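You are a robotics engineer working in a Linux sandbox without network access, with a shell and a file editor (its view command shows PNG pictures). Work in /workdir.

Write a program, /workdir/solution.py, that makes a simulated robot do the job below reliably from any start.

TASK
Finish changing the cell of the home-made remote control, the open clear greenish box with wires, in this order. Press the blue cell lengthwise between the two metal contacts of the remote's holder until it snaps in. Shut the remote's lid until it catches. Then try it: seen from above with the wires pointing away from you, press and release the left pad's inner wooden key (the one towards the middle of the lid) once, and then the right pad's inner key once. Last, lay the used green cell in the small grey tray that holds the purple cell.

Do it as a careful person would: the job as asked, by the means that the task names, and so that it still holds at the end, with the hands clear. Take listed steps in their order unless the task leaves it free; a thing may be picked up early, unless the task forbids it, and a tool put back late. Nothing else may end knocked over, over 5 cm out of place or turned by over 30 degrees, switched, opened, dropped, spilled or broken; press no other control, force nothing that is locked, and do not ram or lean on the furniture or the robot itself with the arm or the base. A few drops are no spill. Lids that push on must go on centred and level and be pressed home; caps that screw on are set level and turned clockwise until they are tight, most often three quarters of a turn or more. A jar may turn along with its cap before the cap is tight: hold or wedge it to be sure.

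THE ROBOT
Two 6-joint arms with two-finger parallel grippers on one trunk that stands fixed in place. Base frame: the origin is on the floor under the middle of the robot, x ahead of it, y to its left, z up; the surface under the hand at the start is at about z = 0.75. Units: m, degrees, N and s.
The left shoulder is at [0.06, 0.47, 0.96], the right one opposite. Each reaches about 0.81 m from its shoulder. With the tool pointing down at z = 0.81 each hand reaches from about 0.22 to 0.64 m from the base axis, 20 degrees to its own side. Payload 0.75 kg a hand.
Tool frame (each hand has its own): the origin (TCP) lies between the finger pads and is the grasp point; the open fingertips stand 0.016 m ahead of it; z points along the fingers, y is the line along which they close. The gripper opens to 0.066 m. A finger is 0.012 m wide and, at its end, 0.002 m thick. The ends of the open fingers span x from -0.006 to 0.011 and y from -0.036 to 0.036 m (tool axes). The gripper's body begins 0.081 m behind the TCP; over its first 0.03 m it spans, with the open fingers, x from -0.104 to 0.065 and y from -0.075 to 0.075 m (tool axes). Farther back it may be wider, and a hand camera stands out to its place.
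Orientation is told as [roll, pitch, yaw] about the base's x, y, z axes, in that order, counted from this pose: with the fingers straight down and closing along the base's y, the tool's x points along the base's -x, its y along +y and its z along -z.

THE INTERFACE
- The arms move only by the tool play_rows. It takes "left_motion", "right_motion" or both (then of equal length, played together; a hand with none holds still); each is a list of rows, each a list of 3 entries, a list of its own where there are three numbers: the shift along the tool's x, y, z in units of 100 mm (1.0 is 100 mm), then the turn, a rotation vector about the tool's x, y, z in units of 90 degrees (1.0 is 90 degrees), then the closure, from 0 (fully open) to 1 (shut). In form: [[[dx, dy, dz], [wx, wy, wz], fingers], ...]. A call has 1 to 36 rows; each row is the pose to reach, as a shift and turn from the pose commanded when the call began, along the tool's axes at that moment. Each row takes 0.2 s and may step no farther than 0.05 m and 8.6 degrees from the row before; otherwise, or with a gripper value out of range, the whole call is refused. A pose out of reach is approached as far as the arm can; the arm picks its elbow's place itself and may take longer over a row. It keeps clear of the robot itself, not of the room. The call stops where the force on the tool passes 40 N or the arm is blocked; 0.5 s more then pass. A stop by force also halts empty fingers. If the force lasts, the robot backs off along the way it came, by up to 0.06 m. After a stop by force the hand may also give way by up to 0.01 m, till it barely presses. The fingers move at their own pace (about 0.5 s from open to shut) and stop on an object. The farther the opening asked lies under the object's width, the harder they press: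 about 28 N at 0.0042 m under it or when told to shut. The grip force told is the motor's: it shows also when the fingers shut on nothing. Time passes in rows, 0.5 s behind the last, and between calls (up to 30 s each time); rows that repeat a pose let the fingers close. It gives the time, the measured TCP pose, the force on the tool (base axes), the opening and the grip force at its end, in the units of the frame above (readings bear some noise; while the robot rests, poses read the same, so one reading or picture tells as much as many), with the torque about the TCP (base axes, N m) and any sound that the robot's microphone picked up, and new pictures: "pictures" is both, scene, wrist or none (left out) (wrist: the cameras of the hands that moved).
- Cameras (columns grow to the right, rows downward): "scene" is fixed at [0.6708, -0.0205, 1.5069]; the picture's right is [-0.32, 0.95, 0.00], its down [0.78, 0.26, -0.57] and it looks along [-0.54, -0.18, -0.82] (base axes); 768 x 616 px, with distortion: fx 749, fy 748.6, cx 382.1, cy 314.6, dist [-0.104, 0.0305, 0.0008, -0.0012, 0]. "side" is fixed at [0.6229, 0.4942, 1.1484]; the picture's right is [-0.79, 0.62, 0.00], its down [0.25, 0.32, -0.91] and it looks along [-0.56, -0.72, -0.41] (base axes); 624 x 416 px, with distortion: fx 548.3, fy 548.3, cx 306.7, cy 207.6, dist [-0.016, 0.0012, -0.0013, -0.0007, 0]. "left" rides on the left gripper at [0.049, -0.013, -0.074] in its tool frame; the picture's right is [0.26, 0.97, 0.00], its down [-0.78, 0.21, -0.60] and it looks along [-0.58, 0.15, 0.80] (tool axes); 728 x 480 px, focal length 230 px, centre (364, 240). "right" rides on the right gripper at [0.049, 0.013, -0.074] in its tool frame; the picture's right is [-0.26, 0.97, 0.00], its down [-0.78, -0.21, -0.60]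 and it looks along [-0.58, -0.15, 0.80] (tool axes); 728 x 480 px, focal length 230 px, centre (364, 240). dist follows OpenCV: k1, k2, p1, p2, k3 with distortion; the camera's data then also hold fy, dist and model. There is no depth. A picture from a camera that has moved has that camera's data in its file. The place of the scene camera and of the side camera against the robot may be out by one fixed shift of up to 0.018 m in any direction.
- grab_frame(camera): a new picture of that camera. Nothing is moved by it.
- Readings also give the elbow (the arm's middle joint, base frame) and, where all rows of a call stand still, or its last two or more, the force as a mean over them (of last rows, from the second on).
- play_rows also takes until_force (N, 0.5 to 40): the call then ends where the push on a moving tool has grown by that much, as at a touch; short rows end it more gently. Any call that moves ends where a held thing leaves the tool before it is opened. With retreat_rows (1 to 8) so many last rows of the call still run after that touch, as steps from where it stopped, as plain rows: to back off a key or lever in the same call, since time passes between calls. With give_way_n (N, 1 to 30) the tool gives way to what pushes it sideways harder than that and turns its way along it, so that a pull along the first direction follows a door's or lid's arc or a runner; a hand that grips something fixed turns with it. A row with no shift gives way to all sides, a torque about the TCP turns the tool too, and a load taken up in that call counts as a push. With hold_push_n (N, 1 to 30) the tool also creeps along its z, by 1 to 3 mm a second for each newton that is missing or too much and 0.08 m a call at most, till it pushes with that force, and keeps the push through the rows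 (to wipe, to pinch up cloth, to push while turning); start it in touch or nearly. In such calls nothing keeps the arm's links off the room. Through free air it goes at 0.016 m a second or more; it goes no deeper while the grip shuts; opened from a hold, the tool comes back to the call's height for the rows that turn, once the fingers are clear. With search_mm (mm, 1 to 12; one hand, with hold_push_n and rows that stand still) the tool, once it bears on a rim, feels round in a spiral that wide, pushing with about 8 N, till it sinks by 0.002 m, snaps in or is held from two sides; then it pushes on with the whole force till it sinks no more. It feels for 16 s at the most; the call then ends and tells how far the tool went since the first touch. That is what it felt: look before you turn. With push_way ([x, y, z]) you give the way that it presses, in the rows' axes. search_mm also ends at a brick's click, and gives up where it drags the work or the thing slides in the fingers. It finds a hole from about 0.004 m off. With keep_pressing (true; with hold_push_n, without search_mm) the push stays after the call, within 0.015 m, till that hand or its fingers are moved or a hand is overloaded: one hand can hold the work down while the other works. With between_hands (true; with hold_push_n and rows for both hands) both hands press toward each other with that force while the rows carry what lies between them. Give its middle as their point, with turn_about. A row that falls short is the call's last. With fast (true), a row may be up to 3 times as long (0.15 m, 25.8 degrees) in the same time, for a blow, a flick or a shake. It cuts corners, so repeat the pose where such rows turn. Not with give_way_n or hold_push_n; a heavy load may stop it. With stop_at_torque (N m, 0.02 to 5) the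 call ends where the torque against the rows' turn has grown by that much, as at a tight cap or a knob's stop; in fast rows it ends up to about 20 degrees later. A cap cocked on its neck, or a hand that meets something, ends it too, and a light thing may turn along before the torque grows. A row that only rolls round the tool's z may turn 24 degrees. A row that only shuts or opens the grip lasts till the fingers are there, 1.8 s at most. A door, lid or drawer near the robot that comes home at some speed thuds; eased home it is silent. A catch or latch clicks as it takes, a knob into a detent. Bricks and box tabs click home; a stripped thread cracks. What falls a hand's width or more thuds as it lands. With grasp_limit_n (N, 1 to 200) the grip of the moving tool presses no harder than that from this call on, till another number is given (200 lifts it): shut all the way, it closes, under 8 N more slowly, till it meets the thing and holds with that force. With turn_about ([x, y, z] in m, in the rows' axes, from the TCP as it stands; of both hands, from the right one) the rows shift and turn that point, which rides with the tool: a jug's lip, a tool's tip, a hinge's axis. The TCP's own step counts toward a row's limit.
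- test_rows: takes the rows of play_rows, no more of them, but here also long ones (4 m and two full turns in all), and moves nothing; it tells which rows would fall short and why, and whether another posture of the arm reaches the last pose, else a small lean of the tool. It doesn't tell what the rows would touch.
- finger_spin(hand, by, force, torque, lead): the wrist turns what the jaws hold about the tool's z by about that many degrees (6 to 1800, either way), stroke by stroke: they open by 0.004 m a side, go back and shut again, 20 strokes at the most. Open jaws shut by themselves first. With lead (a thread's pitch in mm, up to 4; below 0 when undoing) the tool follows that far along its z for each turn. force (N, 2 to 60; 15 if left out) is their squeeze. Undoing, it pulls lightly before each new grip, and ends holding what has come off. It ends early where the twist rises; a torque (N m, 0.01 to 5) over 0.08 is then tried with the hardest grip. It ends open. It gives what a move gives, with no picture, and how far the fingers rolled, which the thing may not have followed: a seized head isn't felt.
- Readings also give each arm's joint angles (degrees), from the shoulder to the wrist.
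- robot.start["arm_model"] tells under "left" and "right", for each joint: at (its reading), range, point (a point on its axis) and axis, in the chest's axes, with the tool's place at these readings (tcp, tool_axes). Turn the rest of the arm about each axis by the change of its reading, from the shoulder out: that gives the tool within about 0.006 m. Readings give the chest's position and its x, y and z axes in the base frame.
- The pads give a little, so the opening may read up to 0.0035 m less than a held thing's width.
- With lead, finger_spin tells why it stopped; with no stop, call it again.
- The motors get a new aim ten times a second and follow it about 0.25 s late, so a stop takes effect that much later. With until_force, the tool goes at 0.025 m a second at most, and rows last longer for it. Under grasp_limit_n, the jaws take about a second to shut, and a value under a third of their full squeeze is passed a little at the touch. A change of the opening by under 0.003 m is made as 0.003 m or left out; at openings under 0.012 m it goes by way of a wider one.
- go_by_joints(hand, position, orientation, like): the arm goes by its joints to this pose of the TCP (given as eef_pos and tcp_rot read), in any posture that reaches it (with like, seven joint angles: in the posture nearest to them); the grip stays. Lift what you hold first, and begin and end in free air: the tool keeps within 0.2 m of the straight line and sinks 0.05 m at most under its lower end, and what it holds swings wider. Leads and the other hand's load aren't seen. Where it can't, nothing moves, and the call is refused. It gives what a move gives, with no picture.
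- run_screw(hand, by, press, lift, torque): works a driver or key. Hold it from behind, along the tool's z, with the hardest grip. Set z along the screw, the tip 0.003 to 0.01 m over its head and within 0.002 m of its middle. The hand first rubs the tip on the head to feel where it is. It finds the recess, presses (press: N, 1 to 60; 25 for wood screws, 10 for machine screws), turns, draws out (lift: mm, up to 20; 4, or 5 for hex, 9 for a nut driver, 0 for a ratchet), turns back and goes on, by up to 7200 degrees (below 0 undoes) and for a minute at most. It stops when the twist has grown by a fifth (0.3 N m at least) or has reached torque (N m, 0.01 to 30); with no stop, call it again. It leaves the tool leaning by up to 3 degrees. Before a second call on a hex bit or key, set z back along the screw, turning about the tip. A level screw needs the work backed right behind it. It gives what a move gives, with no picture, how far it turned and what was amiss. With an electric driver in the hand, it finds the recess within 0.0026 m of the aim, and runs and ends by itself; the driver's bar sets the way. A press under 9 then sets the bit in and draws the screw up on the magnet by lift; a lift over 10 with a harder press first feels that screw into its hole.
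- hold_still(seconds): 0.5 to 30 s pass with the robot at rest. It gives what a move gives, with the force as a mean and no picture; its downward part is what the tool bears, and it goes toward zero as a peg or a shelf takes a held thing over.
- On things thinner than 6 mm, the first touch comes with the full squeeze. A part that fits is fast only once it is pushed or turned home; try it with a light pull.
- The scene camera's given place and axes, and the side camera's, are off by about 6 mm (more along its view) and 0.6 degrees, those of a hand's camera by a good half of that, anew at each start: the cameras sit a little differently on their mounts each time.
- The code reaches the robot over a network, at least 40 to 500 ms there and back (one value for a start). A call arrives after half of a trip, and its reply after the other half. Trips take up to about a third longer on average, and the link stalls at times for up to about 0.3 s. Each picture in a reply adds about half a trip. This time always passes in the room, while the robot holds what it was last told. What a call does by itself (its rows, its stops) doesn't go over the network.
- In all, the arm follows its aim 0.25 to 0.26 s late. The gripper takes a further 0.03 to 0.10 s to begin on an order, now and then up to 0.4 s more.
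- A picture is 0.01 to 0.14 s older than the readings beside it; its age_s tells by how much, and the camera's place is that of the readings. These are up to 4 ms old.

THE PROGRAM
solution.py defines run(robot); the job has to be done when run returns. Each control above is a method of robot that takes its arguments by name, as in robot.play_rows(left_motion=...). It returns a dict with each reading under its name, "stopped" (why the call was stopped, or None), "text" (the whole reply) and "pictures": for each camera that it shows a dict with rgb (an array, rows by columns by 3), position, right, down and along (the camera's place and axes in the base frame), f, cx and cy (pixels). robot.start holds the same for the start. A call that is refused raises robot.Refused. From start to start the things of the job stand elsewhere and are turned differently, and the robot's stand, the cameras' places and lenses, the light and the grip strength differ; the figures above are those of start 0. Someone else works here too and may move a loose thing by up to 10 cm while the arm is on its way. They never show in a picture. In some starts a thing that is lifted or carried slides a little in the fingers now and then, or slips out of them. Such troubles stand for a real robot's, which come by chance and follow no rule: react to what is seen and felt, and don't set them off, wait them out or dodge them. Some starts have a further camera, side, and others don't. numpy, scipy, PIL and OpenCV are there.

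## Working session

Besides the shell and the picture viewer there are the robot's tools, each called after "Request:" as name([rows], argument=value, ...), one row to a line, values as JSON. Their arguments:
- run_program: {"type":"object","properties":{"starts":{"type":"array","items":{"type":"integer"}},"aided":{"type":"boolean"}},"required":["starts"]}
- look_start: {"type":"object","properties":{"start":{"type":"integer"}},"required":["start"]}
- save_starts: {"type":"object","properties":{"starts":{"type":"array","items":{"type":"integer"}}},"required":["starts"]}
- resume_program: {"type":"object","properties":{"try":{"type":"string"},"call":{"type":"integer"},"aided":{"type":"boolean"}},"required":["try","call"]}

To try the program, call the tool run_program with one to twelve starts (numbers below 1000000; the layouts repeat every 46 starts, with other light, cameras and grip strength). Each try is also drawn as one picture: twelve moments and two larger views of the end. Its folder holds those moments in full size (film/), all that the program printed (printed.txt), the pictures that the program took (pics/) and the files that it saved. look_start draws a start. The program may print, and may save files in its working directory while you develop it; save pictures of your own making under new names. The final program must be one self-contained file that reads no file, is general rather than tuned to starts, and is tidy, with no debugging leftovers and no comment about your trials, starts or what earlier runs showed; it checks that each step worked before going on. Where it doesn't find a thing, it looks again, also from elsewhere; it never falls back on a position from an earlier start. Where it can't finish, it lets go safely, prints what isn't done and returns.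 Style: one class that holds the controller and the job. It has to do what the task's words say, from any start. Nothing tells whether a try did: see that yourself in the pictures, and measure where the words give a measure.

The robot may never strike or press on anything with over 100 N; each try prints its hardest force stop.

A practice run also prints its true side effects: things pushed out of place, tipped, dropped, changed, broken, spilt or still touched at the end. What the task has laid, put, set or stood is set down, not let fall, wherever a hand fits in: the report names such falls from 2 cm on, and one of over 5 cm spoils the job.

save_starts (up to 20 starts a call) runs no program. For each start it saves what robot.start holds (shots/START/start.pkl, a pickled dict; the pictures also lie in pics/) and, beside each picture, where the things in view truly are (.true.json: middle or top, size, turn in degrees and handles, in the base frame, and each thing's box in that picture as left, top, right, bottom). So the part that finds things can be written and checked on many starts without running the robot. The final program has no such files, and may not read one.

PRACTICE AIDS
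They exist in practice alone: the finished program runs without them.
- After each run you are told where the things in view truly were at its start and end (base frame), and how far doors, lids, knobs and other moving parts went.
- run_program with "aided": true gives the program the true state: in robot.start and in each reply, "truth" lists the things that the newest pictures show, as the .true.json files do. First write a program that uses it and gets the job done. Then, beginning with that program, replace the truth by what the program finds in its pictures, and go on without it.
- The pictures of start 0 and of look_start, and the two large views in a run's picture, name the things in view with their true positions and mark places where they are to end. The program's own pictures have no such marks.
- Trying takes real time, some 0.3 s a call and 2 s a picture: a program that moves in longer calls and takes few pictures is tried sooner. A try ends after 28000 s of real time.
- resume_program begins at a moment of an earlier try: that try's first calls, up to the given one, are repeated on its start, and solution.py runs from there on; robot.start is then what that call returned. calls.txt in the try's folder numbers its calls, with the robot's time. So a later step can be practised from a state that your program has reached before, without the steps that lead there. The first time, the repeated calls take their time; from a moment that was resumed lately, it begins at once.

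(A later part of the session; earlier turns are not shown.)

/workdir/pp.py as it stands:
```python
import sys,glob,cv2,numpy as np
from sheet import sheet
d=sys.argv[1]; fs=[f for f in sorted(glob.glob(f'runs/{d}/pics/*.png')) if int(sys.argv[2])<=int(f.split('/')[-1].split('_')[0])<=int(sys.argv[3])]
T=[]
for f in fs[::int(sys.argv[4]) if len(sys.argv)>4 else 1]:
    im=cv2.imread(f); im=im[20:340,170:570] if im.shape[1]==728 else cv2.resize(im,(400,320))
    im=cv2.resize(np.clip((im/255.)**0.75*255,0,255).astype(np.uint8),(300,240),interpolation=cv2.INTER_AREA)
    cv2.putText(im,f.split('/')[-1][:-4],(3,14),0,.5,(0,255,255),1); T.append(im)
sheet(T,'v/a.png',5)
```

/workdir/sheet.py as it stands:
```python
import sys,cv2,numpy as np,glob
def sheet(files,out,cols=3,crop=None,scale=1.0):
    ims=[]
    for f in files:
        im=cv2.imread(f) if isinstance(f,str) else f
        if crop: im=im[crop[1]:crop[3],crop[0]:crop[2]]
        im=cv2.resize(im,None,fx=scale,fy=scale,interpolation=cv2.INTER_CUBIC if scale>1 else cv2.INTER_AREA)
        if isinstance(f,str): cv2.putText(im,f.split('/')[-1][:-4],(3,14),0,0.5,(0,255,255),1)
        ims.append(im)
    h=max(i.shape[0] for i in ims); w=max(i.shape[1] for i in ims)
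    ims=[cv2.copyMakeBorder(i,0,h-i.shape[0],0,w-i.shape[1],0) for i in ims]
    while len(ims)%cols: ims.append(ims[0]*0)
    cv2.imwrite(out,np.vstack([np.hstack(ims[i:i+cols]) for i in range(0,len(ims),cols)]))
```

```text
truly, at the start (base frame, m): remote control middle [0.404, -0.068, 0.76], turned -155.0 degrees; remote control lid middle [0.379, -0.013, 0.792], turned to 120.2 degrees (shut 0.0, open 125.0); left pad inner key middle [0.391, 0.002, 0.795], slid to -0.0 (shut 0.0, open 0.002); right pad inner key middle [0.354, -0.015, 0.797], slid to -0.0 (shut 0.0, open 0.002); lithium cell middle [0.293, 0.006, 0.757], turned 28.0 degrees; cell tray top [0.39, 0.1, 0.753], turned -90.0 degrees; left pad forward key middle [0.401, 0.014, 0.808], slid to -0.0 (shut 0.0, open 0.002); right pad forward key middle [0.34, -0.014, 0.809], slid to -0.0 (shut 0.0, open 0.002); left pad outer key middle [0.416, 0.014, 0.797], slid to -0.0 (shut 0.0, open 0.002); right pad outer key middle [0.332, -0.025, 0.796], slid to -0.0 (shut 0.0, open 0.002); left pad reverse key middle [0.407, 0.002, 0.785], slid to -0.0 (shut 0.0, open 0.002); right pad reverse key middle [0.347, -0.026, 0.785], slid to -0.0 (shut 0.0, open 0.002); lithium cell middle [0.414, 0.1, 0.761], turned -89.0 degrees; cell tray middle [0.39, 0.1, 0.757], turned -90.0 degrees; lithium cell middle [0.35, -0.17, 0.757], turned -90.0 degrees; blue and red wire middle [0.418, -0.22, 0.753]
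truly, at the end (base frame, m): remote control middle [0.402, -0.075, 0.76], turned -153.0 degrees; remote control lid middle [0.402, -0.074, 0.77], turned to -0.0 degrees (shut 0.0, open 125.0); left pad inner key middle [0.42, -0.071, 0.775], slid to -0.0 (shut 0.0, open 0.002); right pad inner key middle [0.385, -0.091, 0.775], slid to -0.0 (shut 0.0, open 0.002); lithium cell middle [0.392, 0.098, 0.761], turned -90.0 degrees; cell tray top [0.39, 0.1, 0.753], turned -90.0 degrees; spare motor middle [0.435, -0.41, 0.758], turned -30.0 degrees; spare motor shaft middle [0.444, -0.394, 0.758], turned to -0.0 degrees (shut 0.0, open 360.0); craft stick offcut middle [0.425, 0.5, 0.751], turned -18.0 degrees; spare motor middle [0.44, -0.51, 0.758], turned -110.0 degrees; craft stick offcut middle [0.425, 0.302, 0.751], turned 10.0 degrees; wire snippet middle [0.46, -0.38, 0.751], turned -70.0 degrees; solder coil middle [0.49, -0.44, 0.754], turned -90.0 degrees; cardboard plate middle [0.5, 0.39, 0.751], turned -86.0 degrees; blue and red wire middle [0.419, -0.224, 0.753]; green and black wire middle [0.42, -0.224, 0.753]
truly, parts that move: remote control lid turns from 0 (shut) to 125 (open) degrees: 120.2 at the start, -0 to 122 on the way, -0 at the end; left pad inner key slides from 0 (shut) to 2 (open) mm: -0 at the start, -0 to 1.5 on the way, -0 at the end; right pad inner key slides from 0 (shut) to 2 (open) mm: -0 at the start, -0 to 1.5 on the way, -0 at the end; left pad forward key slides from 0 (shut) to 2 (open) mm: -0 at the start, -0 to -0 on the way, -0 at the end; right pad forward key slides from 0 (shut) to 2 (open) mm: -0 at the start, -0 to -0 on the way, -0 at the end; left pad outer key slides from 0 (shut) to 2 (open) mm: -0 at the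 start, -0 to -0 on the way, -0 at the end; right pad outer key slides from 0 (shut) to 2 (open) mm: -0 at the start, -0 to -0 on the way, -0 at the end; left pad reverse key slides from 0 (shut) to 2 (open) mm: -0 at the start, -0 to -0 on the way, -0 at the end
The job is done.

start 715: the program ran to its end; ended at 380 s after 205 calls; force stops 0; side effects: none; picture: runs/094_start715/film.png
truly, at the start (base frame, m): remote control middle [0.565, 0.044, 0.76], turned -57.0 degrees; remote control lid middle [0.513, 0.012, 0.792], turned to 120.2 degrees (shut 0.0, open 125.0); left pad inner key middle [0.497, 0.022, 0.795], slid to -0.0 (shut 0.0, open 0.002); right pad inner key middle [0.519, -0.012, 0.797], slid to -0.0 (shut 0.0, open 0.002); lithium cell middle [0.296, 0.055, 0.757], turned 142.0 degrees; cell tray top [0.39, 0.1, 0.753], turned -90.0 degrees; lithium cell middle [0.35, -0.17, 0.757], turned -90.0 degrees; right pad forward key middle [0.52, -0.027, 0.809], slid to -0.0 (shut 0.0, open 0.002); right pad outer key middle [0.532, -0.033, 0.796], slid to -0.0 (shut 0.0, open 0.002); left pad forward key middle [0.484, 0.03, 0.808], slid to -0.0 (shut 0.0, open 0.002); right pad reverse key middle [0.531, -0.018, 0.785], slid to -0.0 (shut 0.0, open 0.002); left pad outer key middle [0.482, 0.045, 0.797], slid to -0.0 (shut 0.0, open 0.002); left pad reverse key middle [0.495, 0.038, 0.785], slid to -0.0 (shut 0.0, open 0.002); spare motor middle [0.435, -0.41, 0.758], turned -30.0 degrees; cell tray middle [0.39, 0.1, 0.757], turned -90.0 degrees; lithium cell middle [0.414, 0.1, 0.761], turned -89.0 degrees
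truly, at the end (base frame, m): remote control middle [0.545, 0.077, 0.76], turned -63.0 degrees; remote control lid middle [0.543, 0.077, 0.77], turned to -0.0 degrees (shut 0.0, open 125.0); left pad inner key middle [0.541, 0.095, 0.775], slid to -0.0 (shut 0.0, open 0.002); right pad inner key middle [0.561, 0.06, 0.775], slid to -0.0 (shut 0.0, open 0.002); lithium cell middle [0.389, 0.101, 0.761], turned 90.0 degrees; cell tray top [0.39, 0.1, 0.753], turned -90.0 degrees; spare motor middle [0.435, -0.41, 0.758], turned -30.0 degrees; spare motor middle [0.44, -0.51, 0.758], turned -110.0 degrees; craft stick offcut middle [0.425, 0.302, 0.751], turned 10.0 degrees; solder coil middle [0.49, -0.44, 0.754], turned -90.0 degrees; cardboard plate middle [0.5, 0.39, 0.751], turned -86.0 degrees; craft stick middle [0.49, 0.266, 0.751], turned -82.0 degrees; craft stick middle [0.504, 0.239, 0.751], turned -87.0 degrees; brass tip cleaner middle [0.575, -0.415, 0.761], turned -90.0 degrees; craft stick middle [0.497, 0.212, 0.751], turned -80.0 degrees; pliers middle [0.454, -0.682, 0.756], turned -78.0 degrees
truly, parts that move: remote control lid turns from 0 (shut) to 125 (open) degrees: 120.2 at the start, -0 to 125 on the way, -0 at the end; left pad inner key slides from 0 (shut) to 2 (open) mm: -0 at the start, -0 to 1.5 on the way, -0 at the end; right pad inner key slides from 0 (shut) to 2 (open) mm: -0 at the start, -0 to 1.5 on the way, -0 at the end; right pad forward key slides from 0 (shut) to 2 (open) mm: -0 at the start, -0 to -0 on the way, -0 at the end; right pad outer key slides from 0 (shut) to 2 (open) mm: -0 at the start, -0 to -0 on the way, -0 at the end; left pad forward key slides from 0 (shut) to 2 (open) mm: -0 at the start, -0 to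 -0 on the way, -0 at the end; right pad reverse key slides from 0 (shut) to 2 (open) mm: -0 at the start, -0 to -0 on the way, -0 at the end; left pad outer key slides from 0 (shut) to 2 (open) mm: -0 at the start, -0 to -0 on the way, -0 at the end
The job is done.
```

```bash
cd /workdir; cat endsheet.py; python endsheet.py 092 094
```

```text
import sys,glob,json,cv2,numpy as np
from lib import *
from sheet import sheet
def load(f):
    j=json.load(open(f[:-4]+'.json')); j['rgb']=cv2.imread(f)[...,::-1]; return view_of(j)
tiles=[]
for run in sys.argv[1:]:
  for d in sorted(glob.glob(f'runs/{run}_start*')):
    fs=[f for f in sorted(glob.glob(d+'/pics/*.png')) if 'left' in f or 'right' in f]
    best=(0,None,None)
    for f in fs[-22:]:
        v=load(f); t=(blur(tint(v,'blue'),1)>0.07).astype(np.uint8)
        n,lab,st,c=cv2.connectedComponentsWithStats(t)
        for k in range(1,n):
            m=v.rgb[lab==k].mean(0)
            if st[k,4]>best[0] and 195<360*rgb_to_hsv(*m)[0]<230 and st[k,4]<6000 and 120<c[k][0]<610 and c[k][1]<330: best=(st[k,4],f,c[k])
    im=cv2.imread(best[1]); t=cv2.getRectSubPix(im,(250,190),(float(best[2][0]),float(best[2][1])))
    t=np.clip((t/255.)**0.75*255,0,255).astype(np.uint8)
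    cv2.putText(t,d[5:]+' '+best[1].split('/')[-1][:3],(3,14),0,.5,(0,255,255),1); tiles.append(t)
sheet(tiles,'v/a.png',6)
```

View /workdir/v/a.png

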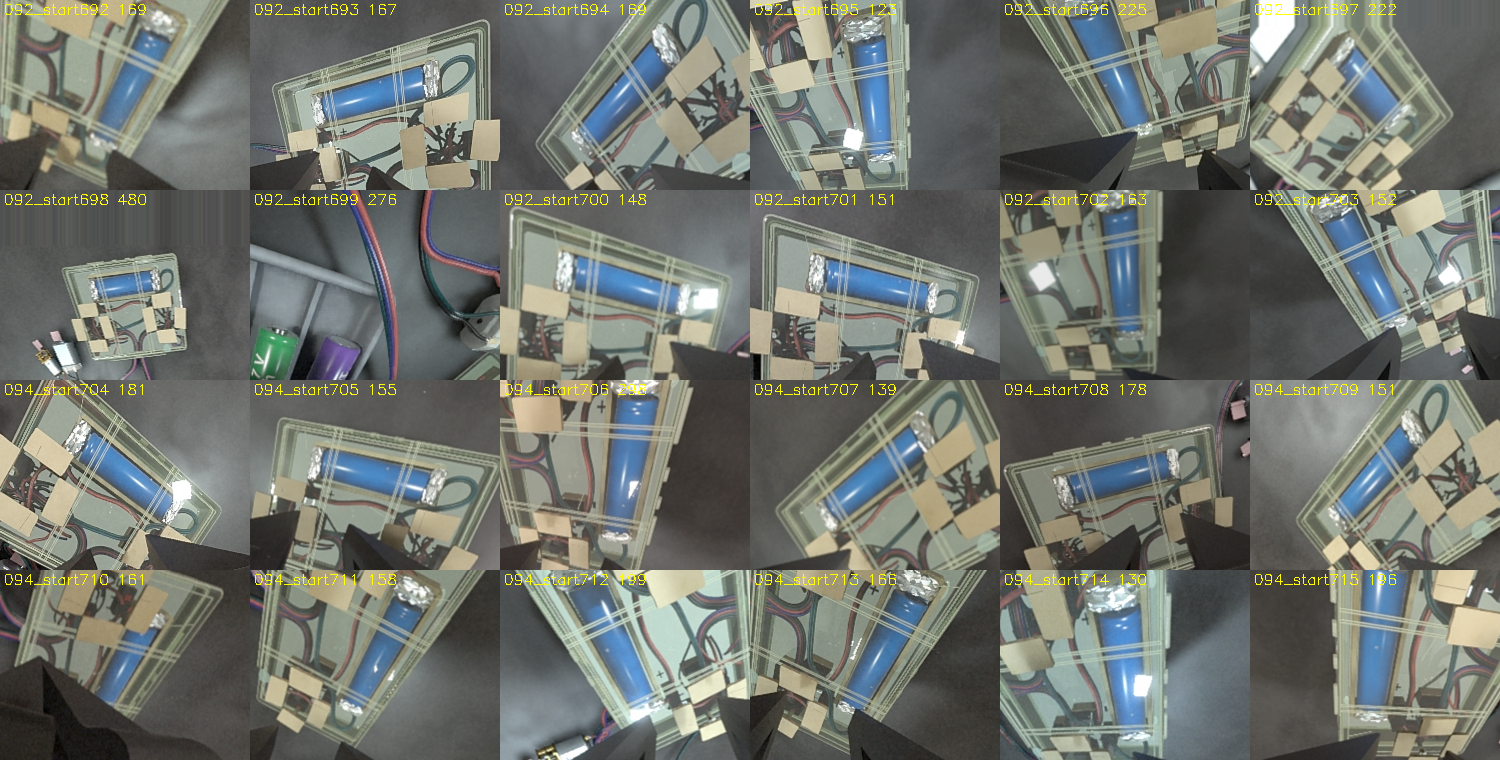

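```bash
cd /workdir; python pp.py 092_start699 175 222 2
```

```text
(no output)
```

View /workdir/v/a.png

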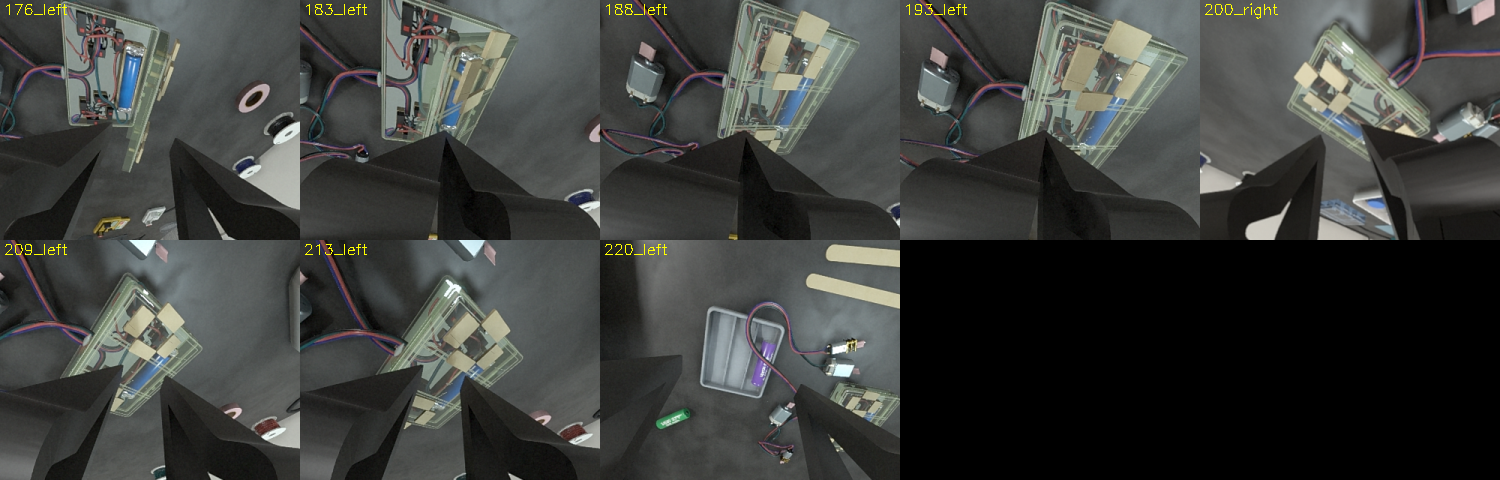

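Request:
run_program(starts=[716,717,718,719,720,721,722,723,724,725,726,727], aided=false)

```text
start 716: the program ran to its end; ended at 250 s after 173 calls; force stops 0; side effects: none; picture: runs/095_start716/film.png
truly, at the start (base frame, m): remote control middle [0.43, -0.091, 0.76], turned -75.0 degrees; remote control lid middle [0.371, -0.106, 0.792], turned to 120.2 degrees (shut 0.0, open 125.0); left pad inner key middle [0.359, -0.091, 0.795], slid to -0.0 (shut 0.0, open 0.002); right pad inner key middle [0.368, -0.131, 0.797], slid to -0.0 (shut 0.0, open 0.002); lithium cell middle [0.303, 0.047, 0.757], turned 63.0 degrees; cell tray top [0.39, 0.1, 0.753], turned -90.0 degrees; wire snippet middle [0.46, -0.38, 0.751], turned -70.0 degrees; spare motor middle [0.435, -0.41, 0.758], turned -30.0 degrees; solder coil middle [0.49, -0.44, 0.754], turned -90.0 degrees; brass tip cleaner middle [0.575, -0.415, 0.761], turned -90.0 degrees; lithium cell middle [0.414, 0.1, 0.761], turned -89.0 degrees; cell tray middle [0.39, 0.1, 0.757], turned -90.0 degrees; test button middle [0.631, -0.342, 0.765], slid to -0.0 (shut 0.0, open 0.002); left pad outer key middle [0.351, -0.064, 0.797], slid to -0.0 (shut 0.0, open 0.002); left pad forward key middle [0.348, -0.08, 0.808], slid to -0.0 (shut 0.0, open 0.002); wire snippet middle [0.415, -0.469, 0.751], turned -20.0 degrees
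truly, at the end (base frame, m): remote control middle [0.452, -0.08, 0.76], turned -82.0 degrees; remote control lid middle [0.45, -0.079, 0.77], turned to -0.0 degrees (shut 0.0, open 125.0); left pad inner key middle [0.454, -0.061, 0.775], slid to -0.0 (shut 0.0, open 0.002); right pad inner key middle [0.462, -0.101, 0.775], slid to -0.0 (shut 0.0, open 0.002); lithium cell middle [0.389, 0.098, 0.761], turned 89.0 degrees; cell tray top [0.39, 0.1, 0.753], turned -90.0 degrees; spare motor middle [0.435, -0.41, 0.758], turned -30.0 degrees; craft stick offcut middle [0.425, 0.5, 0.751], turned -18.0 degrees; spare motor middle [0.44, -0.51, 0.758], turned -110.0 degrees; craft stick offcut middle [0.425, 0.302, 0.751], turned 10.0 degrees; wire snippet middle [0.46, -0.38, 0.751], turned -70.0 degrees; solder coil middle [0.49, -0.44, 0.754], turned -90.0 degrees; cardboard plate middle [0.5, 0.39, 0.751], turned -86.0 degrees; craft stick middle [0.49, 0.266, 0.751], turned -82.0 degrees; cardboard plate middle [0.5, 0.57, 0.751], turned -97.0 degrees; craft stick middle [0.504, 0.239, 0.751], turned -87.0 degrees
truly, parts that move: remote control lid turns from 0 (shut) to 125 (open) degrees: 120.2 at the start, -0 to 122.2 on the way, -0 at the end; left pad inner key slides from 0 (shut) to 2 (open) mm: -0 at the start, -0 to 1.5 on the way, -0 at the end; right pad inner key slides from 0 (shut) to 2 (open) mm: -0 at the start, -0 to 1.5 on the way, -0 at the end; test button slides from 0 (shut) to 2 (open) mm: -0 at the start, -0 to -0 on the way, -0 at the end; left pad outer key slides from 0 (shut) to 2 (open) mm: -0 at the start, -0 to -0 on the way, -0 at the end; left pad forward key slides from 0 (shut) to 2 (open) mm: -0 at the start, -0 to -0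 on the way, -0 at the end; near gear motor flag turns from 0 (shut) to 360 (open) degrees: 0 at the start, 0 to 0 on the way, 0 at the end; right pad outer key slides from 0 (shut) to 2 (open) mm: -0 at the start, -0 to -0 on the way, -0 at the end
The job is done.

start 717: the program ran to its end; ended at 307 s after 207 calls; force stops 0; side effects: none; picture: runs/095_start717/film.png
truly, at the start (base frame, m): remote control middle [0.519, 0.062, 0.76], turned -80.0 degrees; remote control lid middle [0.459, 0.052, 0.792], turned to 120.2 degrees (shut 0.0, open 125.0); left pad inner key middle [0.448, 0.068, 0.795], slid to -0.0 (shut 0.0, open 0.002); right pad inner key middle [0.454, 0.028, 0.797], slid to -0.0 (shut 0.0, open 0.002); lithium cell middle [0.304, 0.046, 0.757], turned 173.0 degrees; cell tray top [0.39, 0.1, 0.753], turned -90.0 degrees; right pad forward key middle [0.45, 0.015, 0.809], slid to -0.0 (shut 0.0, open 0.002); lithium cell middle [0.35, -0.17, 0.757], turned -90.0 degrees; left pad forward key middle [0.439, 0.08, 0.808], slid to -0.0 (shut 0.0, open 0.002); left pad outer key middle [0.442, 0.096, 0.797], slid to -0.0 (shut 0.0, open 0.002); right pad outer key middle [0.459, 0.004, 0.796], slid to -0.0 (shut 0.0, open 0.002); left pad reverse key middle [0.452, 0.083, 0.785], slid to -0.0 (shut 0.0, open 0.002); lithium cell middle [0.414, 0.1, 0.761], turned -89.0 degrees; craft stick offcut middle [0.425, 0.302, 0.751], turned 10.0 degrees; right pad reverse key middle [0.463, 0.018, 0.785], slid to -0.0 (shut 0.0, open 0.002); cell tray middle [0.39, 0.1, 0.757], turned -90.0 degrees
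truly, at the end (base frame, m): remote control middle [0.524, 0.072, 0.76], turned -80.0 degrees; remote control lid middle [0.523, 0.072, 0.77], turned to -0.0 degrees (shut 0.0, open 125.0); left pad inner key middle [0.526, 0.091, 0.775], slid to -0.0 (shut 0.0, open 0.002); right pad inner key middle [0.534, 0.051, 0.775], slid to -0.0 (shut 0.0, open 0.002); lithium cell middle [0.39, 0.1, 0.761], turned 91.0 degrees; cell tray top [0.39, 0.1, 0.753], turned -90.0 degrees; spare motor middle [0.435, -0.41, 0.758], turned -30.0 degrees; wire snippet middle [0.415, -0.469, 0.751], turned -20.0 degrees; craft stick offcut middle [0.425, 0.5, 0.751], turned -18.0 degrees; spare motor middle [0.44, -0.51, 0.758], turned -110.0 degrees; craft stick offcut middle [0.425, 0.302, 0.751], turned 10.0 degrees; wire snippet middle [0.46, -0.38, 0.751], turned -70.0 degrees; solder coil middle [0.49, -0.44, 0.754], turned -90.0 degrees; cardboard plate middle [0.5, 0.39, 0.751], turned -86.0 degrees; craft stick middle [0.49, 0.266, 0.751], turned -82.0 degrees; cardboard plate middle [0.5, 0.57, 0.751], turned -97.0 degrees
truly, parts that move: remote control lid turns from 0 (shut) to 125 (open) degrees: 120.2 at the start, -0 to 122.3 on the way, -0 at the end; left pad inner key slides from 0 (shut) to 2 (open) mm: -0 at the start, -0 to 1.5 on the way, -0 at the end; right pad inner key slides from 0 (shut) to 2 (open) mm: -0 at the start, -0 to 1.5 on the way, -0 at the end; right pad forward key slides from 0 (shut) to 2 (open) mm: -0 at the start, -0 to -0 on the way, -0 at the end; left pad forward key slides from 0 (shut) to 2 (open) mm: -0 at the start, -0 to -0 on the way, -0 at the end; left pad outer key slides from 0 (shut) to 2 (open) mm: -0 at the start, -0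 to -0 on the way, -0 at the end; right pad outer key slides from 0 (shut) to 2 (open) mm: -0 at the start, -0 to -0 on the way, -0 at the end; left pad reverse key slides from 0 (shut) to 2 (open) mm: -0 at the start, -0 to -0 on the way, -0 at the end
The job is done.

start 718: the program ran to its end; ended at 320 s after 207 calls; force stops 0; side effects: none; picture: runs/095_start718/film.png
truly, at the start (base frame, m): remote control middle [0.599, 0.108, 0.76], turned -125.0 degrees; remote control lid middle [0.549, 0.144, 0.792], turned to 120.2 degrees (shut 0.0, open 125.0); left pad inner key middle [0.553, 0.163, 0.795], slid to -0.0 (shut 0.0, open 0.002); right pad inner key middle [0.529, 0.13, 0.797], slid to -0.0 (shut 0.0, open 0.002); lithium cell middle [0.343, 0.08, 0.757], turned -52.0 degrees; cell tray top [0.44, 0.15, 0.753], turned -90.0 degrees; lithium cell middle [0.4, -0.12, 0.757], turned -90.0 degrees; left pad forward key middle [0.555, 0.178, 0.808], slid to -0.0 (shut 0.0, open 0.002); right pad forward key middle [0.516, 0.123, 0.809], slid to -0.0 (shut 0.0, open 0.002); cell tray middle [0.44, 0.15, 0.757], turned -90.0 degrees; lithium cell middle [0.464, 0.15, 0.761], turned -89.0 degrees; craft stick offcut middle [0.475, 0.352, 0.751], turned 10.0 degrees; left pad outer key middle [0.568, 0.186, 0.797], slid to -0.0 (shut 0.0, open 0.002); right pad outer key middle [0.515, 0.109, 0.796], slid to -0.0 (shut 0.0, open 0.002); craft stick middle [0.54, 0.235, 0.751], turned -87.0 degrees; craft stick middle [0.547, 0.262, 0.751], turned -80.0 degrees
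truly, at the end (base frame, m): remote control middle [0.579, 0.13, 0.76], turned -124.0 degrees; remote control lid middle [0.578, 0.131, 0.77], turned to -0.0 degrees (shut 0.0, open 125.0); left pad inner key middle [0.594, 0.142, 0.775], slid to -0.0 (shut 0.0, open 0.002); right pad inner key middle [0.572, 0.108, 0.775], slid to -0.0 (shut 0.0, open 0.002); lithium cell middle [0.442, 0.149, 0.761], turned 91.0 degrees; cell tray top [0.44, 0.15, 0.753], turned -90.0 degrees; craft stick offcut middle [0.475, 0.352, 0.751], turned 10.0 degrees; spare motor middle [0.49, -0.46, 0.758], turned -110.0 degrees; spare motor middle [0.485, -0.36, 0.758], turned -30.0 degrees; craft stick offcut middle [0.475, 0.55, 0.751], turned -18.0 degrees; solder coil middle [0.54, -0.39, 0.754], turned -90.0 degrees; cardboard plate middle [0.55, 0.44, 0.751], turned -86.0 degrees; craft stick middle [0.54, 0.316, 0.751], turned -82.0 degrees; pliers middle [0.504, -0.632, 0.756], turned -78.0 degrees; craft stick middle [0.554, 0.289, 0.751], turned -87.0 degrees; craft stick middle [0.547, 0.262, 0.751], turned -80.0 degrees
truly, parts that move: remote control lid turns from 0 (shut) to 125 (open) degrees: 120.2 at the start, -0 to 123.9 on the way, -0 at the end; left pad inner key slides from 0 (shut) to 2 (open) mm: -0 at the start, -0 to 1.5 on the way, -0 at the end; right pad inner key slides from 0 (shut) to 2 (open) mm: -0 at the start, -0 to 1.5 on the way, -0 at the end; left pad forward key slides from 0 (shut) to 2 (open) mm: -0 at the start, -0 to -0 on the way, -0 at the end; right pad forward key slides from 0 (shut) to 2 (open) mm: -0 at the start, -0 to -0 on the way, -0 at the end; left pad outer key slides from 0 (shut) to 2 (open) mm: -0 at the start, -0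 to -0 on the way, -0 at the end; right pad outer key slides from 0 (shut) to 2 (open) mm: -0 at the start, -0 to -0 on the way, -0 at the end; left pad reverse key slides from 0 (shut) to 2 (open) mm: -0 at the start, -0 to -0 on the way, -0 at the end
The job is done.

start 719: the program ran to its end; ended at 413 s after 288 calls; force stops 0; side effects: none; picture: runs/095_start719/film.png
truly, at the start (base frame, m): remote control middle [0.57, 0.032, 0.76], turned -38.0 degrees; remote control lid middle [0.532, -0.016, 0.792], turned to 120.2 degrees (shut 0.0, open 125.0); left pad inner key middle [0.513, -0.011, 0.795], slid to -0.0 (shut 0.0, open 0.002); right pad inner key middle [0.545, -0.037, 0.797], slid to -0.0 (shut 0.0, open 0.002); lithium cell middle [0.303, 0.083, 0.757], turned 120.0 degrees; cell tray top [0.39, 0.1, 0.753], turned -90.0 degrees; lithium cell middle [0.35, -0.17, 0.757], turned -90.0 degrees; cell tray middle [0.39, 0.1, 0.757], turned -90.0 degrees; lithium cell middle [0.414, 0.1, 0.761], turned -89.0 degrees; left pad forward key middle [0.498, -0.009, 0.808], slid to -0.0 (shut 0.0, open 0.002); left pad outer key middle [0.491, 0.005, 0.797], slid to -0.0 (shut 0.0, open 0.002); right pad forward key middle [0.551, -0.05, 0.809], slid to -0.0 (shut 0.0, open 0.002); craft stick offcut middle [0.425, 0.302, 0.751], turned 10.0 degrees; craft stick middle [0.49, 0.185, 0.751], turned -87.0 degrees; craft stick middle [0.497, 0.212, 0.751], turned -80.0 degrees; left pad reverse key middle [0.506, 0.002, 0.785], slid to -0.0 (shut 0.0, open 0.002)
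truly, at the end (base frame, m): remote control middle [0.548, 0.069, 0.76], turned -46.0 degrees; remote control lid middle [0.546, 0.069, 0.77], turned to -0.0 degrees (shut 0.0, open 125.0); left pad inner key middle [0.538, 0.086, 0.775], slid to -0.0 (shut 0.0, open 0.002); right pad inner key middle [0.568, 0.058, 0.775], slid to -0.0 (shut 0.0, open 0.002); lithium cell middle [0.389, 0.101, 0.761], turned 91.0 degrees; cell tray top [0.39, 0.1, 0.753], turned -90.0 degrees; spare motor middle [0.435, -0.41, 0.758], turned -30.0 degrees; craft stick offcut middle [0.425, 0.5, 0.751], turned -18.0 degrees; spare motor middle [0.44, -0.51, 0.758], turned -110.0 degrees; craft stick offcut middle [0.425, 0.302, 0.751], turned 10.0 degrees; solder coil middle [0.49, -0.44, 0.754], turned -90.0 degrees; cardboard plate middle [0.5, 0.39, 0.751], turned -86.0 degrees; craft stick middle [0.49, 0.266, 0.751], turned -82.0 degrees; cardboard plate middle [0.5, 0.57, 0.751], turned -97.0 degrees; brass tip cleaner middle [0.575, -0.415, 0.761], turned -90.0 degrees; craft stick middle [0.504, 0.239, 0.751], turned -87.0 degrees
truly, parts that move: remote control lid turns from 0 (shut) to 125 (open) degrees: 120.2 at the start, -0 to 125 on the way, -0 at the end; left pad inner key slides from 0 (shut) to 2 (open) mm: -0 at the start, -0 to 1.5 on the way, -0 at the end; right pad inner key slides from 0 (shut) to 2 (open) mm: -0 at the start, -0 to 1.5 on the way, -0 at the end; left pad forward key slides from 0 (shut) to 2 (open) mm: -0 at the start, -0 to -0 on the way, -0 at the end; left pad outer key slides from 0 (shut) to 2 (open) mm: -0 at the start, -0 to -0 on the way, -0 at the end; right pad forward key slides from 0 (shut) to 2 (open) mm: -0 at the start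, -0 to -0 on the way, -0 at the end; left pad reverse key slides from 0 (shut) to 2 (open) mm: -0 at the start, -0 to -0 on the way, -0 at the end; test button slides from 0 (shut) to 2 (open) mm: -0 at the start, -0 to -0 on the way, -0 at the end
Setback: the right arm was stopped (stopped in row 7 (right hand): the held thing left the tool; the commanded pose is now the measured one).
Setback: the green cell has moved.
The job is done.

start 720: the program ran to its end; ended at 244 s after 176 calls; force stops 0; side effects: none; picture: runs/095_start720/film.png
truly, at the start (base frame, m): remote control middle [0.432, -0.137, 0.761], turned 68.0 degrees; remote control lid middle [0.49, -0.161, 0.791], turned to 121.6 degrees (shut 0.0, open 125.0); left pad inner key middle [0.491, -0.18, 0.793], slid to -0.0 (shut 0.0, open 0.002); right pad inner key middle [0.507, -0.143, 0.795], slid to -0.0 (shut 0.0, open 0.002); lithium cell middle [0.306, -0.049, 0.757], turned 20.0 degrees; cell tray top [0.39, 0.05, 0.753], turned -90.0 degrees; left pad outer key middle [0.481, -0.206, 0.795], slid to -0.0 (shut 0.0, open 0.002); left pad forward key middle [0.493, -0.196, 0.805], slid to -0.0 (shut 0.0, open 0.002); lithium cell middle [0.35, -0.22, 0.757], turned -90.0 degrees; left pad reverse key middle [0.479, -0.191, 0.783], slid to -0.0 (shut 0.0, open 0.002); blue and red wire middle [0.406, -0.033, 0.759]; green and black wire middle [0.404, -0.034, 0.758]; lithium cell middle [0.414, 0.05, 0.761], turned -89.0 degrees; cell tray middle [0.39, 0.05, 0.757], turned -90.0 degrees; near gear motor middle [0.422, -0.033, 0.757], turned -93.0 degrees; far gear motor middle [0.348, -0.07, 0.755], turned -121.0 degrees
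truly, at the end (base frame, m): remote control middle [0.435, -0.142, 0.76], turned 66.0 degrees; remote control lid middle [0.436, -0.144, 0.77], turned to -0.0 degrees (shut 0.0, open 125.0); left pad inner key middle [0.423, -0.157, 0.775], slid to -0.0 (shut 0.0, open 0.002); right pad inner key middle [0.438, -0.12, 0.775], slid to -0.0 (shut 0.0, open 0.002); lithium cell middle [0.391, 0.05, 0.761], turned -90.0 degrees; cell tray top [0.39, 0.05, 0.753], turned -90.0 degrees; craft stick offcut middle [0.425, 0.45, 0.751], turned -18.0 degrees; spare motor middle [0.435, -0.46, 0.758], turned -30.0 degrees; spare motor shaft middle [0.444, -0.444, 0.758], turned to -0.0 degrees (shut 0.0, open 360.0); wire snippet middle [0.46, -0.43, 0.751], turned -70.0 degrees; spare motor middle [0.44, -0.56, 0.758], turned -110.0 degrees; solder coil middle [0.49, -0.49, 0.754], turned -90.0 degrees; craft stick offcut middle [0.425, 0.252, 0.751], turned 10.0 degrees; cardboard plate middle [0.5, 0.34, 0.751], turned -86.0 degrees; cardboard plate middle [0.5, 0.52, 0.751], turned -97.0 degrees; left pad outer key middle [0.41, -0.182, 0.775], slid to -0.0 (shut 0.0, open 0.002)
truly, parts that move: remote control lid turns from 0 (shut) to 125 (open) degrees: 121.6 at the start, -0 to 124.9 on the way, -0 at the end; left pad inner key slides from 0 (shut) to 2 (open) mm: -0 at the start, -0 to 1.5 on the way, -0 at the end; right pad inner key slides from 0 (shut) to 2 (open) mm: -0 at the start, -0 to 1.5 on the way, -0 at the end; left pad outer key slides from 0 (shut) to 2 (open) mm: -0 at the start, -0 to -0 on the way, -0 at the end; left pad forward key slides from 0 (shut) to 2 (open) mm: -0 at the start, -0 to -0 on the way, -0 at the end; left pad reverse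 key slides from 0 (shut) to 2 (open) mm: -0 at the start, -0 to -0 on the way, -0 at the end; right pad forward key slides from 0 (shut) to 2 (open) mm: -0 at the start, -0 to -0 on the way, -0 at the end; spare motor shaft turns from 0 (shut) to 360 (open) degrees: -0 at the start, -0 to -0 on the way, -0 at the end
The job is done.

start 721: the program ran to its end; ended at 400 s after 236 calls; force stops 0; side effects: none; picture: runs/095_start721/film.png
truly, at the start (base frame, m): remote control middle [0.465, -0.027, 0.76], turned 110.0 degrees; remote control lid middle [0.523, -0.007, 0.792], turned to 121.1 degrees (shut 0.0, open 125.0); left pad inner key middle [0.537, -0.02, 0.795], slid to -0.0 (shut 0.0, open 0.002); right pad inner key middle [0.523, 0.018, 0.796], slid to -0.0 (shut 0.0, open 0.002); lithium cell middle [0.302, 0.051, 0.757], turned -80.0 degrees; cell tray top [0.39, 0.1, 0.753], turned -90.0 degrees; lithium cell middle [0.35, -0.17, 0.757], turned -90.0 degrees; lithium cell middle [0.414, 0.1, 0.761], turned -89.0 degrees; cell tray middle [0.39, 0.1, 0.757], turned -90.0 degrees; green and black wire middle [0.456, -0.057, 0.772]; blue and red wire middle [0.468, -0.064, 0.77]; far small motor middle [0.374, -0.047, 0.758], turned -72.0 degrees; far small motor flag middle [0.379, -0.046, 0.758], turned to -0.0 degrees (shut 0.0, open 360.0); near small motor flag middle [0.41, -0.007, 0.759], turned to 2.7 degrees (shut 0.0, open 360.0); near small motor middle [0.411, -0.011, 0.76], turned 16.0 degrees; right pad outer key middle [0.514, 0.041, 0.796], slid to -0.0 (shut 0.0, open 0.002)
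truly, at the end (base frame, m): remote control middle [0.452, -0.086, 0.76], turned 110.0 degrees; remote control lid middle [0.454, -0.087, 0.77], turned to -0.0 degrees (shut 0.0, open 125.0); left pad inner key middle [0.454, -0.105, 0.775], slid to -0.0 (shut 0.0, open 0.002); right pad inner key middle [0.438, -0.068, 0.775], slid to -0.0 (shut 0.0, open 0.002); lithium cell middle [0.391, 0.099, 0.761], turned 89.0 degrees; cell tray top [0.39, 0.1, 0.753], turned -90.0 degrees; spare motor middle [0.435, -0.41, 0.758], turned -30.0 degrees; spare motor shaft middle [0.444, -0.394, 0.758], turned to -0.0 degrees (shut 0.0, open 360.0); craft stick offcut middle [0.425, 0.5, 0.751], turned -18.0 degrees; spare motor middle [0.44, -0.51, 0.758], turned -110.0 degrees; craft stick offcut middle [0.425, 0.302, 0.751], turned 10.0 degrees; solder coil middle [0.49, -0.44, 0.754], turned -90.0 degrees; cardboard plate middle [0.5, 0.39, 0.751], turned -86.0 degrees; craft stick middle [0.49, 0.266, 0.751], turned -82.0 degrees; cardboard plate middle [0.5, 0.57, 0.751], turned -97.0 degrees; craft stick middle [0.504, 0.239, 0.751], turned -87.0 degrees
truly, parts that move: remote control lid turns from 0 (shut) to 125 (open) degrees: 121.1 at the start, -0 to 125 on the way, -0 at the end; left pad inner key slides from 0 (shut) to 2 (open) mm: -0 at the start, -0 to 1.5 on the way, -0 at the end; right pad inner key slides from 0 (shut) to 2 (open) mm: -0 at the start, -0 to 1.5 on the way, -0 at the end; far small motor flag turns from 0 (shut) to 360 (open) degrees: -0 at the start, -3.2 to 56833.7 on the way, 56833.7 at the end; near small motor flag turns from 0 (shut) to 360 (open) degrees: 2.7 at the start, 2.7 to 57975 on the way, 57975 at the end; right pad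 outer key slides from 0 (shut) to 2 (open) mm: -0 at the start, -0 to -0 on the way, -0 at the end; near gear motor flag turns from 0 (shut) to 360 (open) degrees: 0 at the start, 0 to 0 on the way, 0 at the end; far gear motor flag turns from 0 (shut) to 360 (open) degrees: -0 at the start, -0 to -0 on the way, -0 at the end
The job is done.

start 722: the program ran to its end; ended at 242 s after 159 calls; force stops 0; side effects: none; picture: runs/095_start722/film.png
truly, at the start (base frame, m): remote control middle [0.435, -0.034, 0.76], turned -126.0 degrees; remote control lid middle [0.386, 0.003, 0.792], turned to 120.2 degrees (shut 0.0, open 125.0); left pad inner key middle [0.39, 0.021, 0.795], slid to -0.0 (shut 0.0, open 0.002); right pad inner key middle [0.366, -0.011, 0.797], slid to -0.0 (shut 0.0, open 0.002); lithium cell middle [0.29, 0.106, 0.757], turned -118.0 degrees; cell tray top [0.39, 0.15, 0.753], turned -90.0 degrees; near gear motor flag middle [0.398, -0.128, 0.755], turned to 0.0 degrees (shut 0.0, open 360.0); near gear motor middle [0.42, -0.135, 0.755], turned 75.0 degrees; lithium cell middle [0.35, -0.12, 0.757], turned -90.0 degrees; near small motor middle [0.428, -0.116, 0.758], turned 57.0 degrees; near small motor flag middle [0.424, -0.113, 0.758], turned to 0.0 degrees (shut 0.0, open 360.0); right pad forward key middle [0.353, -0.017, 0.809], slid to -0.0 (shut 0.0, open 0.002); right pad outer key middle [0.351, -0.031, 0.796], slid to -0.0 (shut 0.0, open 0.002); right pad reverse key middle [0.364, -0.025, 0.785], slid to -0.0 (shut 0.0, open 0.002); far gear motor flag middle [0.484, -0.108, 0.755], turned to -0.0 degrees (shut 0.0, open 360.0); green and black wire middle [0.504, -0.125, 0.753]
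truly, at the end (base frame, m): remote control middle [0.441, -0.048, 0.76], turned -130.0 degrees; remote control lid middle [0.44, -0.046, 0.77], turned to -0.0 degrees (shut 0.0, open 125.0); left pad inner key middle [0.457, -0.037, 0.775], slid to -0.0 (shut 0.0, open 0.002); right pad inner key middle [0.432, -0.069, 0.775], slid to -0.0 (shut 0.0, open 0.002); lithium cell middle [0.391, 0.149, 0.761], turned 91.0 degrees; cell tray top [0.39, 0.15, 0.753], turned -90.0 degrees; spare motor middle [0.44, -0.46, 0.758], turned -110.0 degrees; spare motor middle [0.435, -0.36, 0.758], turned -30.0 degrees; craft stick offcut middle [0.425, 0.352, 0.751], turned 10.0 degrees; craft stick offcut middle [0.425, 0.55, 0.751], turned -18.0 degrees; solder coil middle [0.49, -0.39, 0.754], turned -90.0 degrees; cardboard plate middle [0.5, 0.44, 0.751], turned -86.0 degrees; craft stick middle [0.49, 0.316, 0.751], turned -82.0 degrees; craft stick middle [0.504, 0.289, 0.751], turned -87.0 degrees; pliers middle [0.454, -0.632, 0.756], turned -78.0 degrees; craft stick middle [0.497, 0.262, 0.751], turned -80.0 degrees
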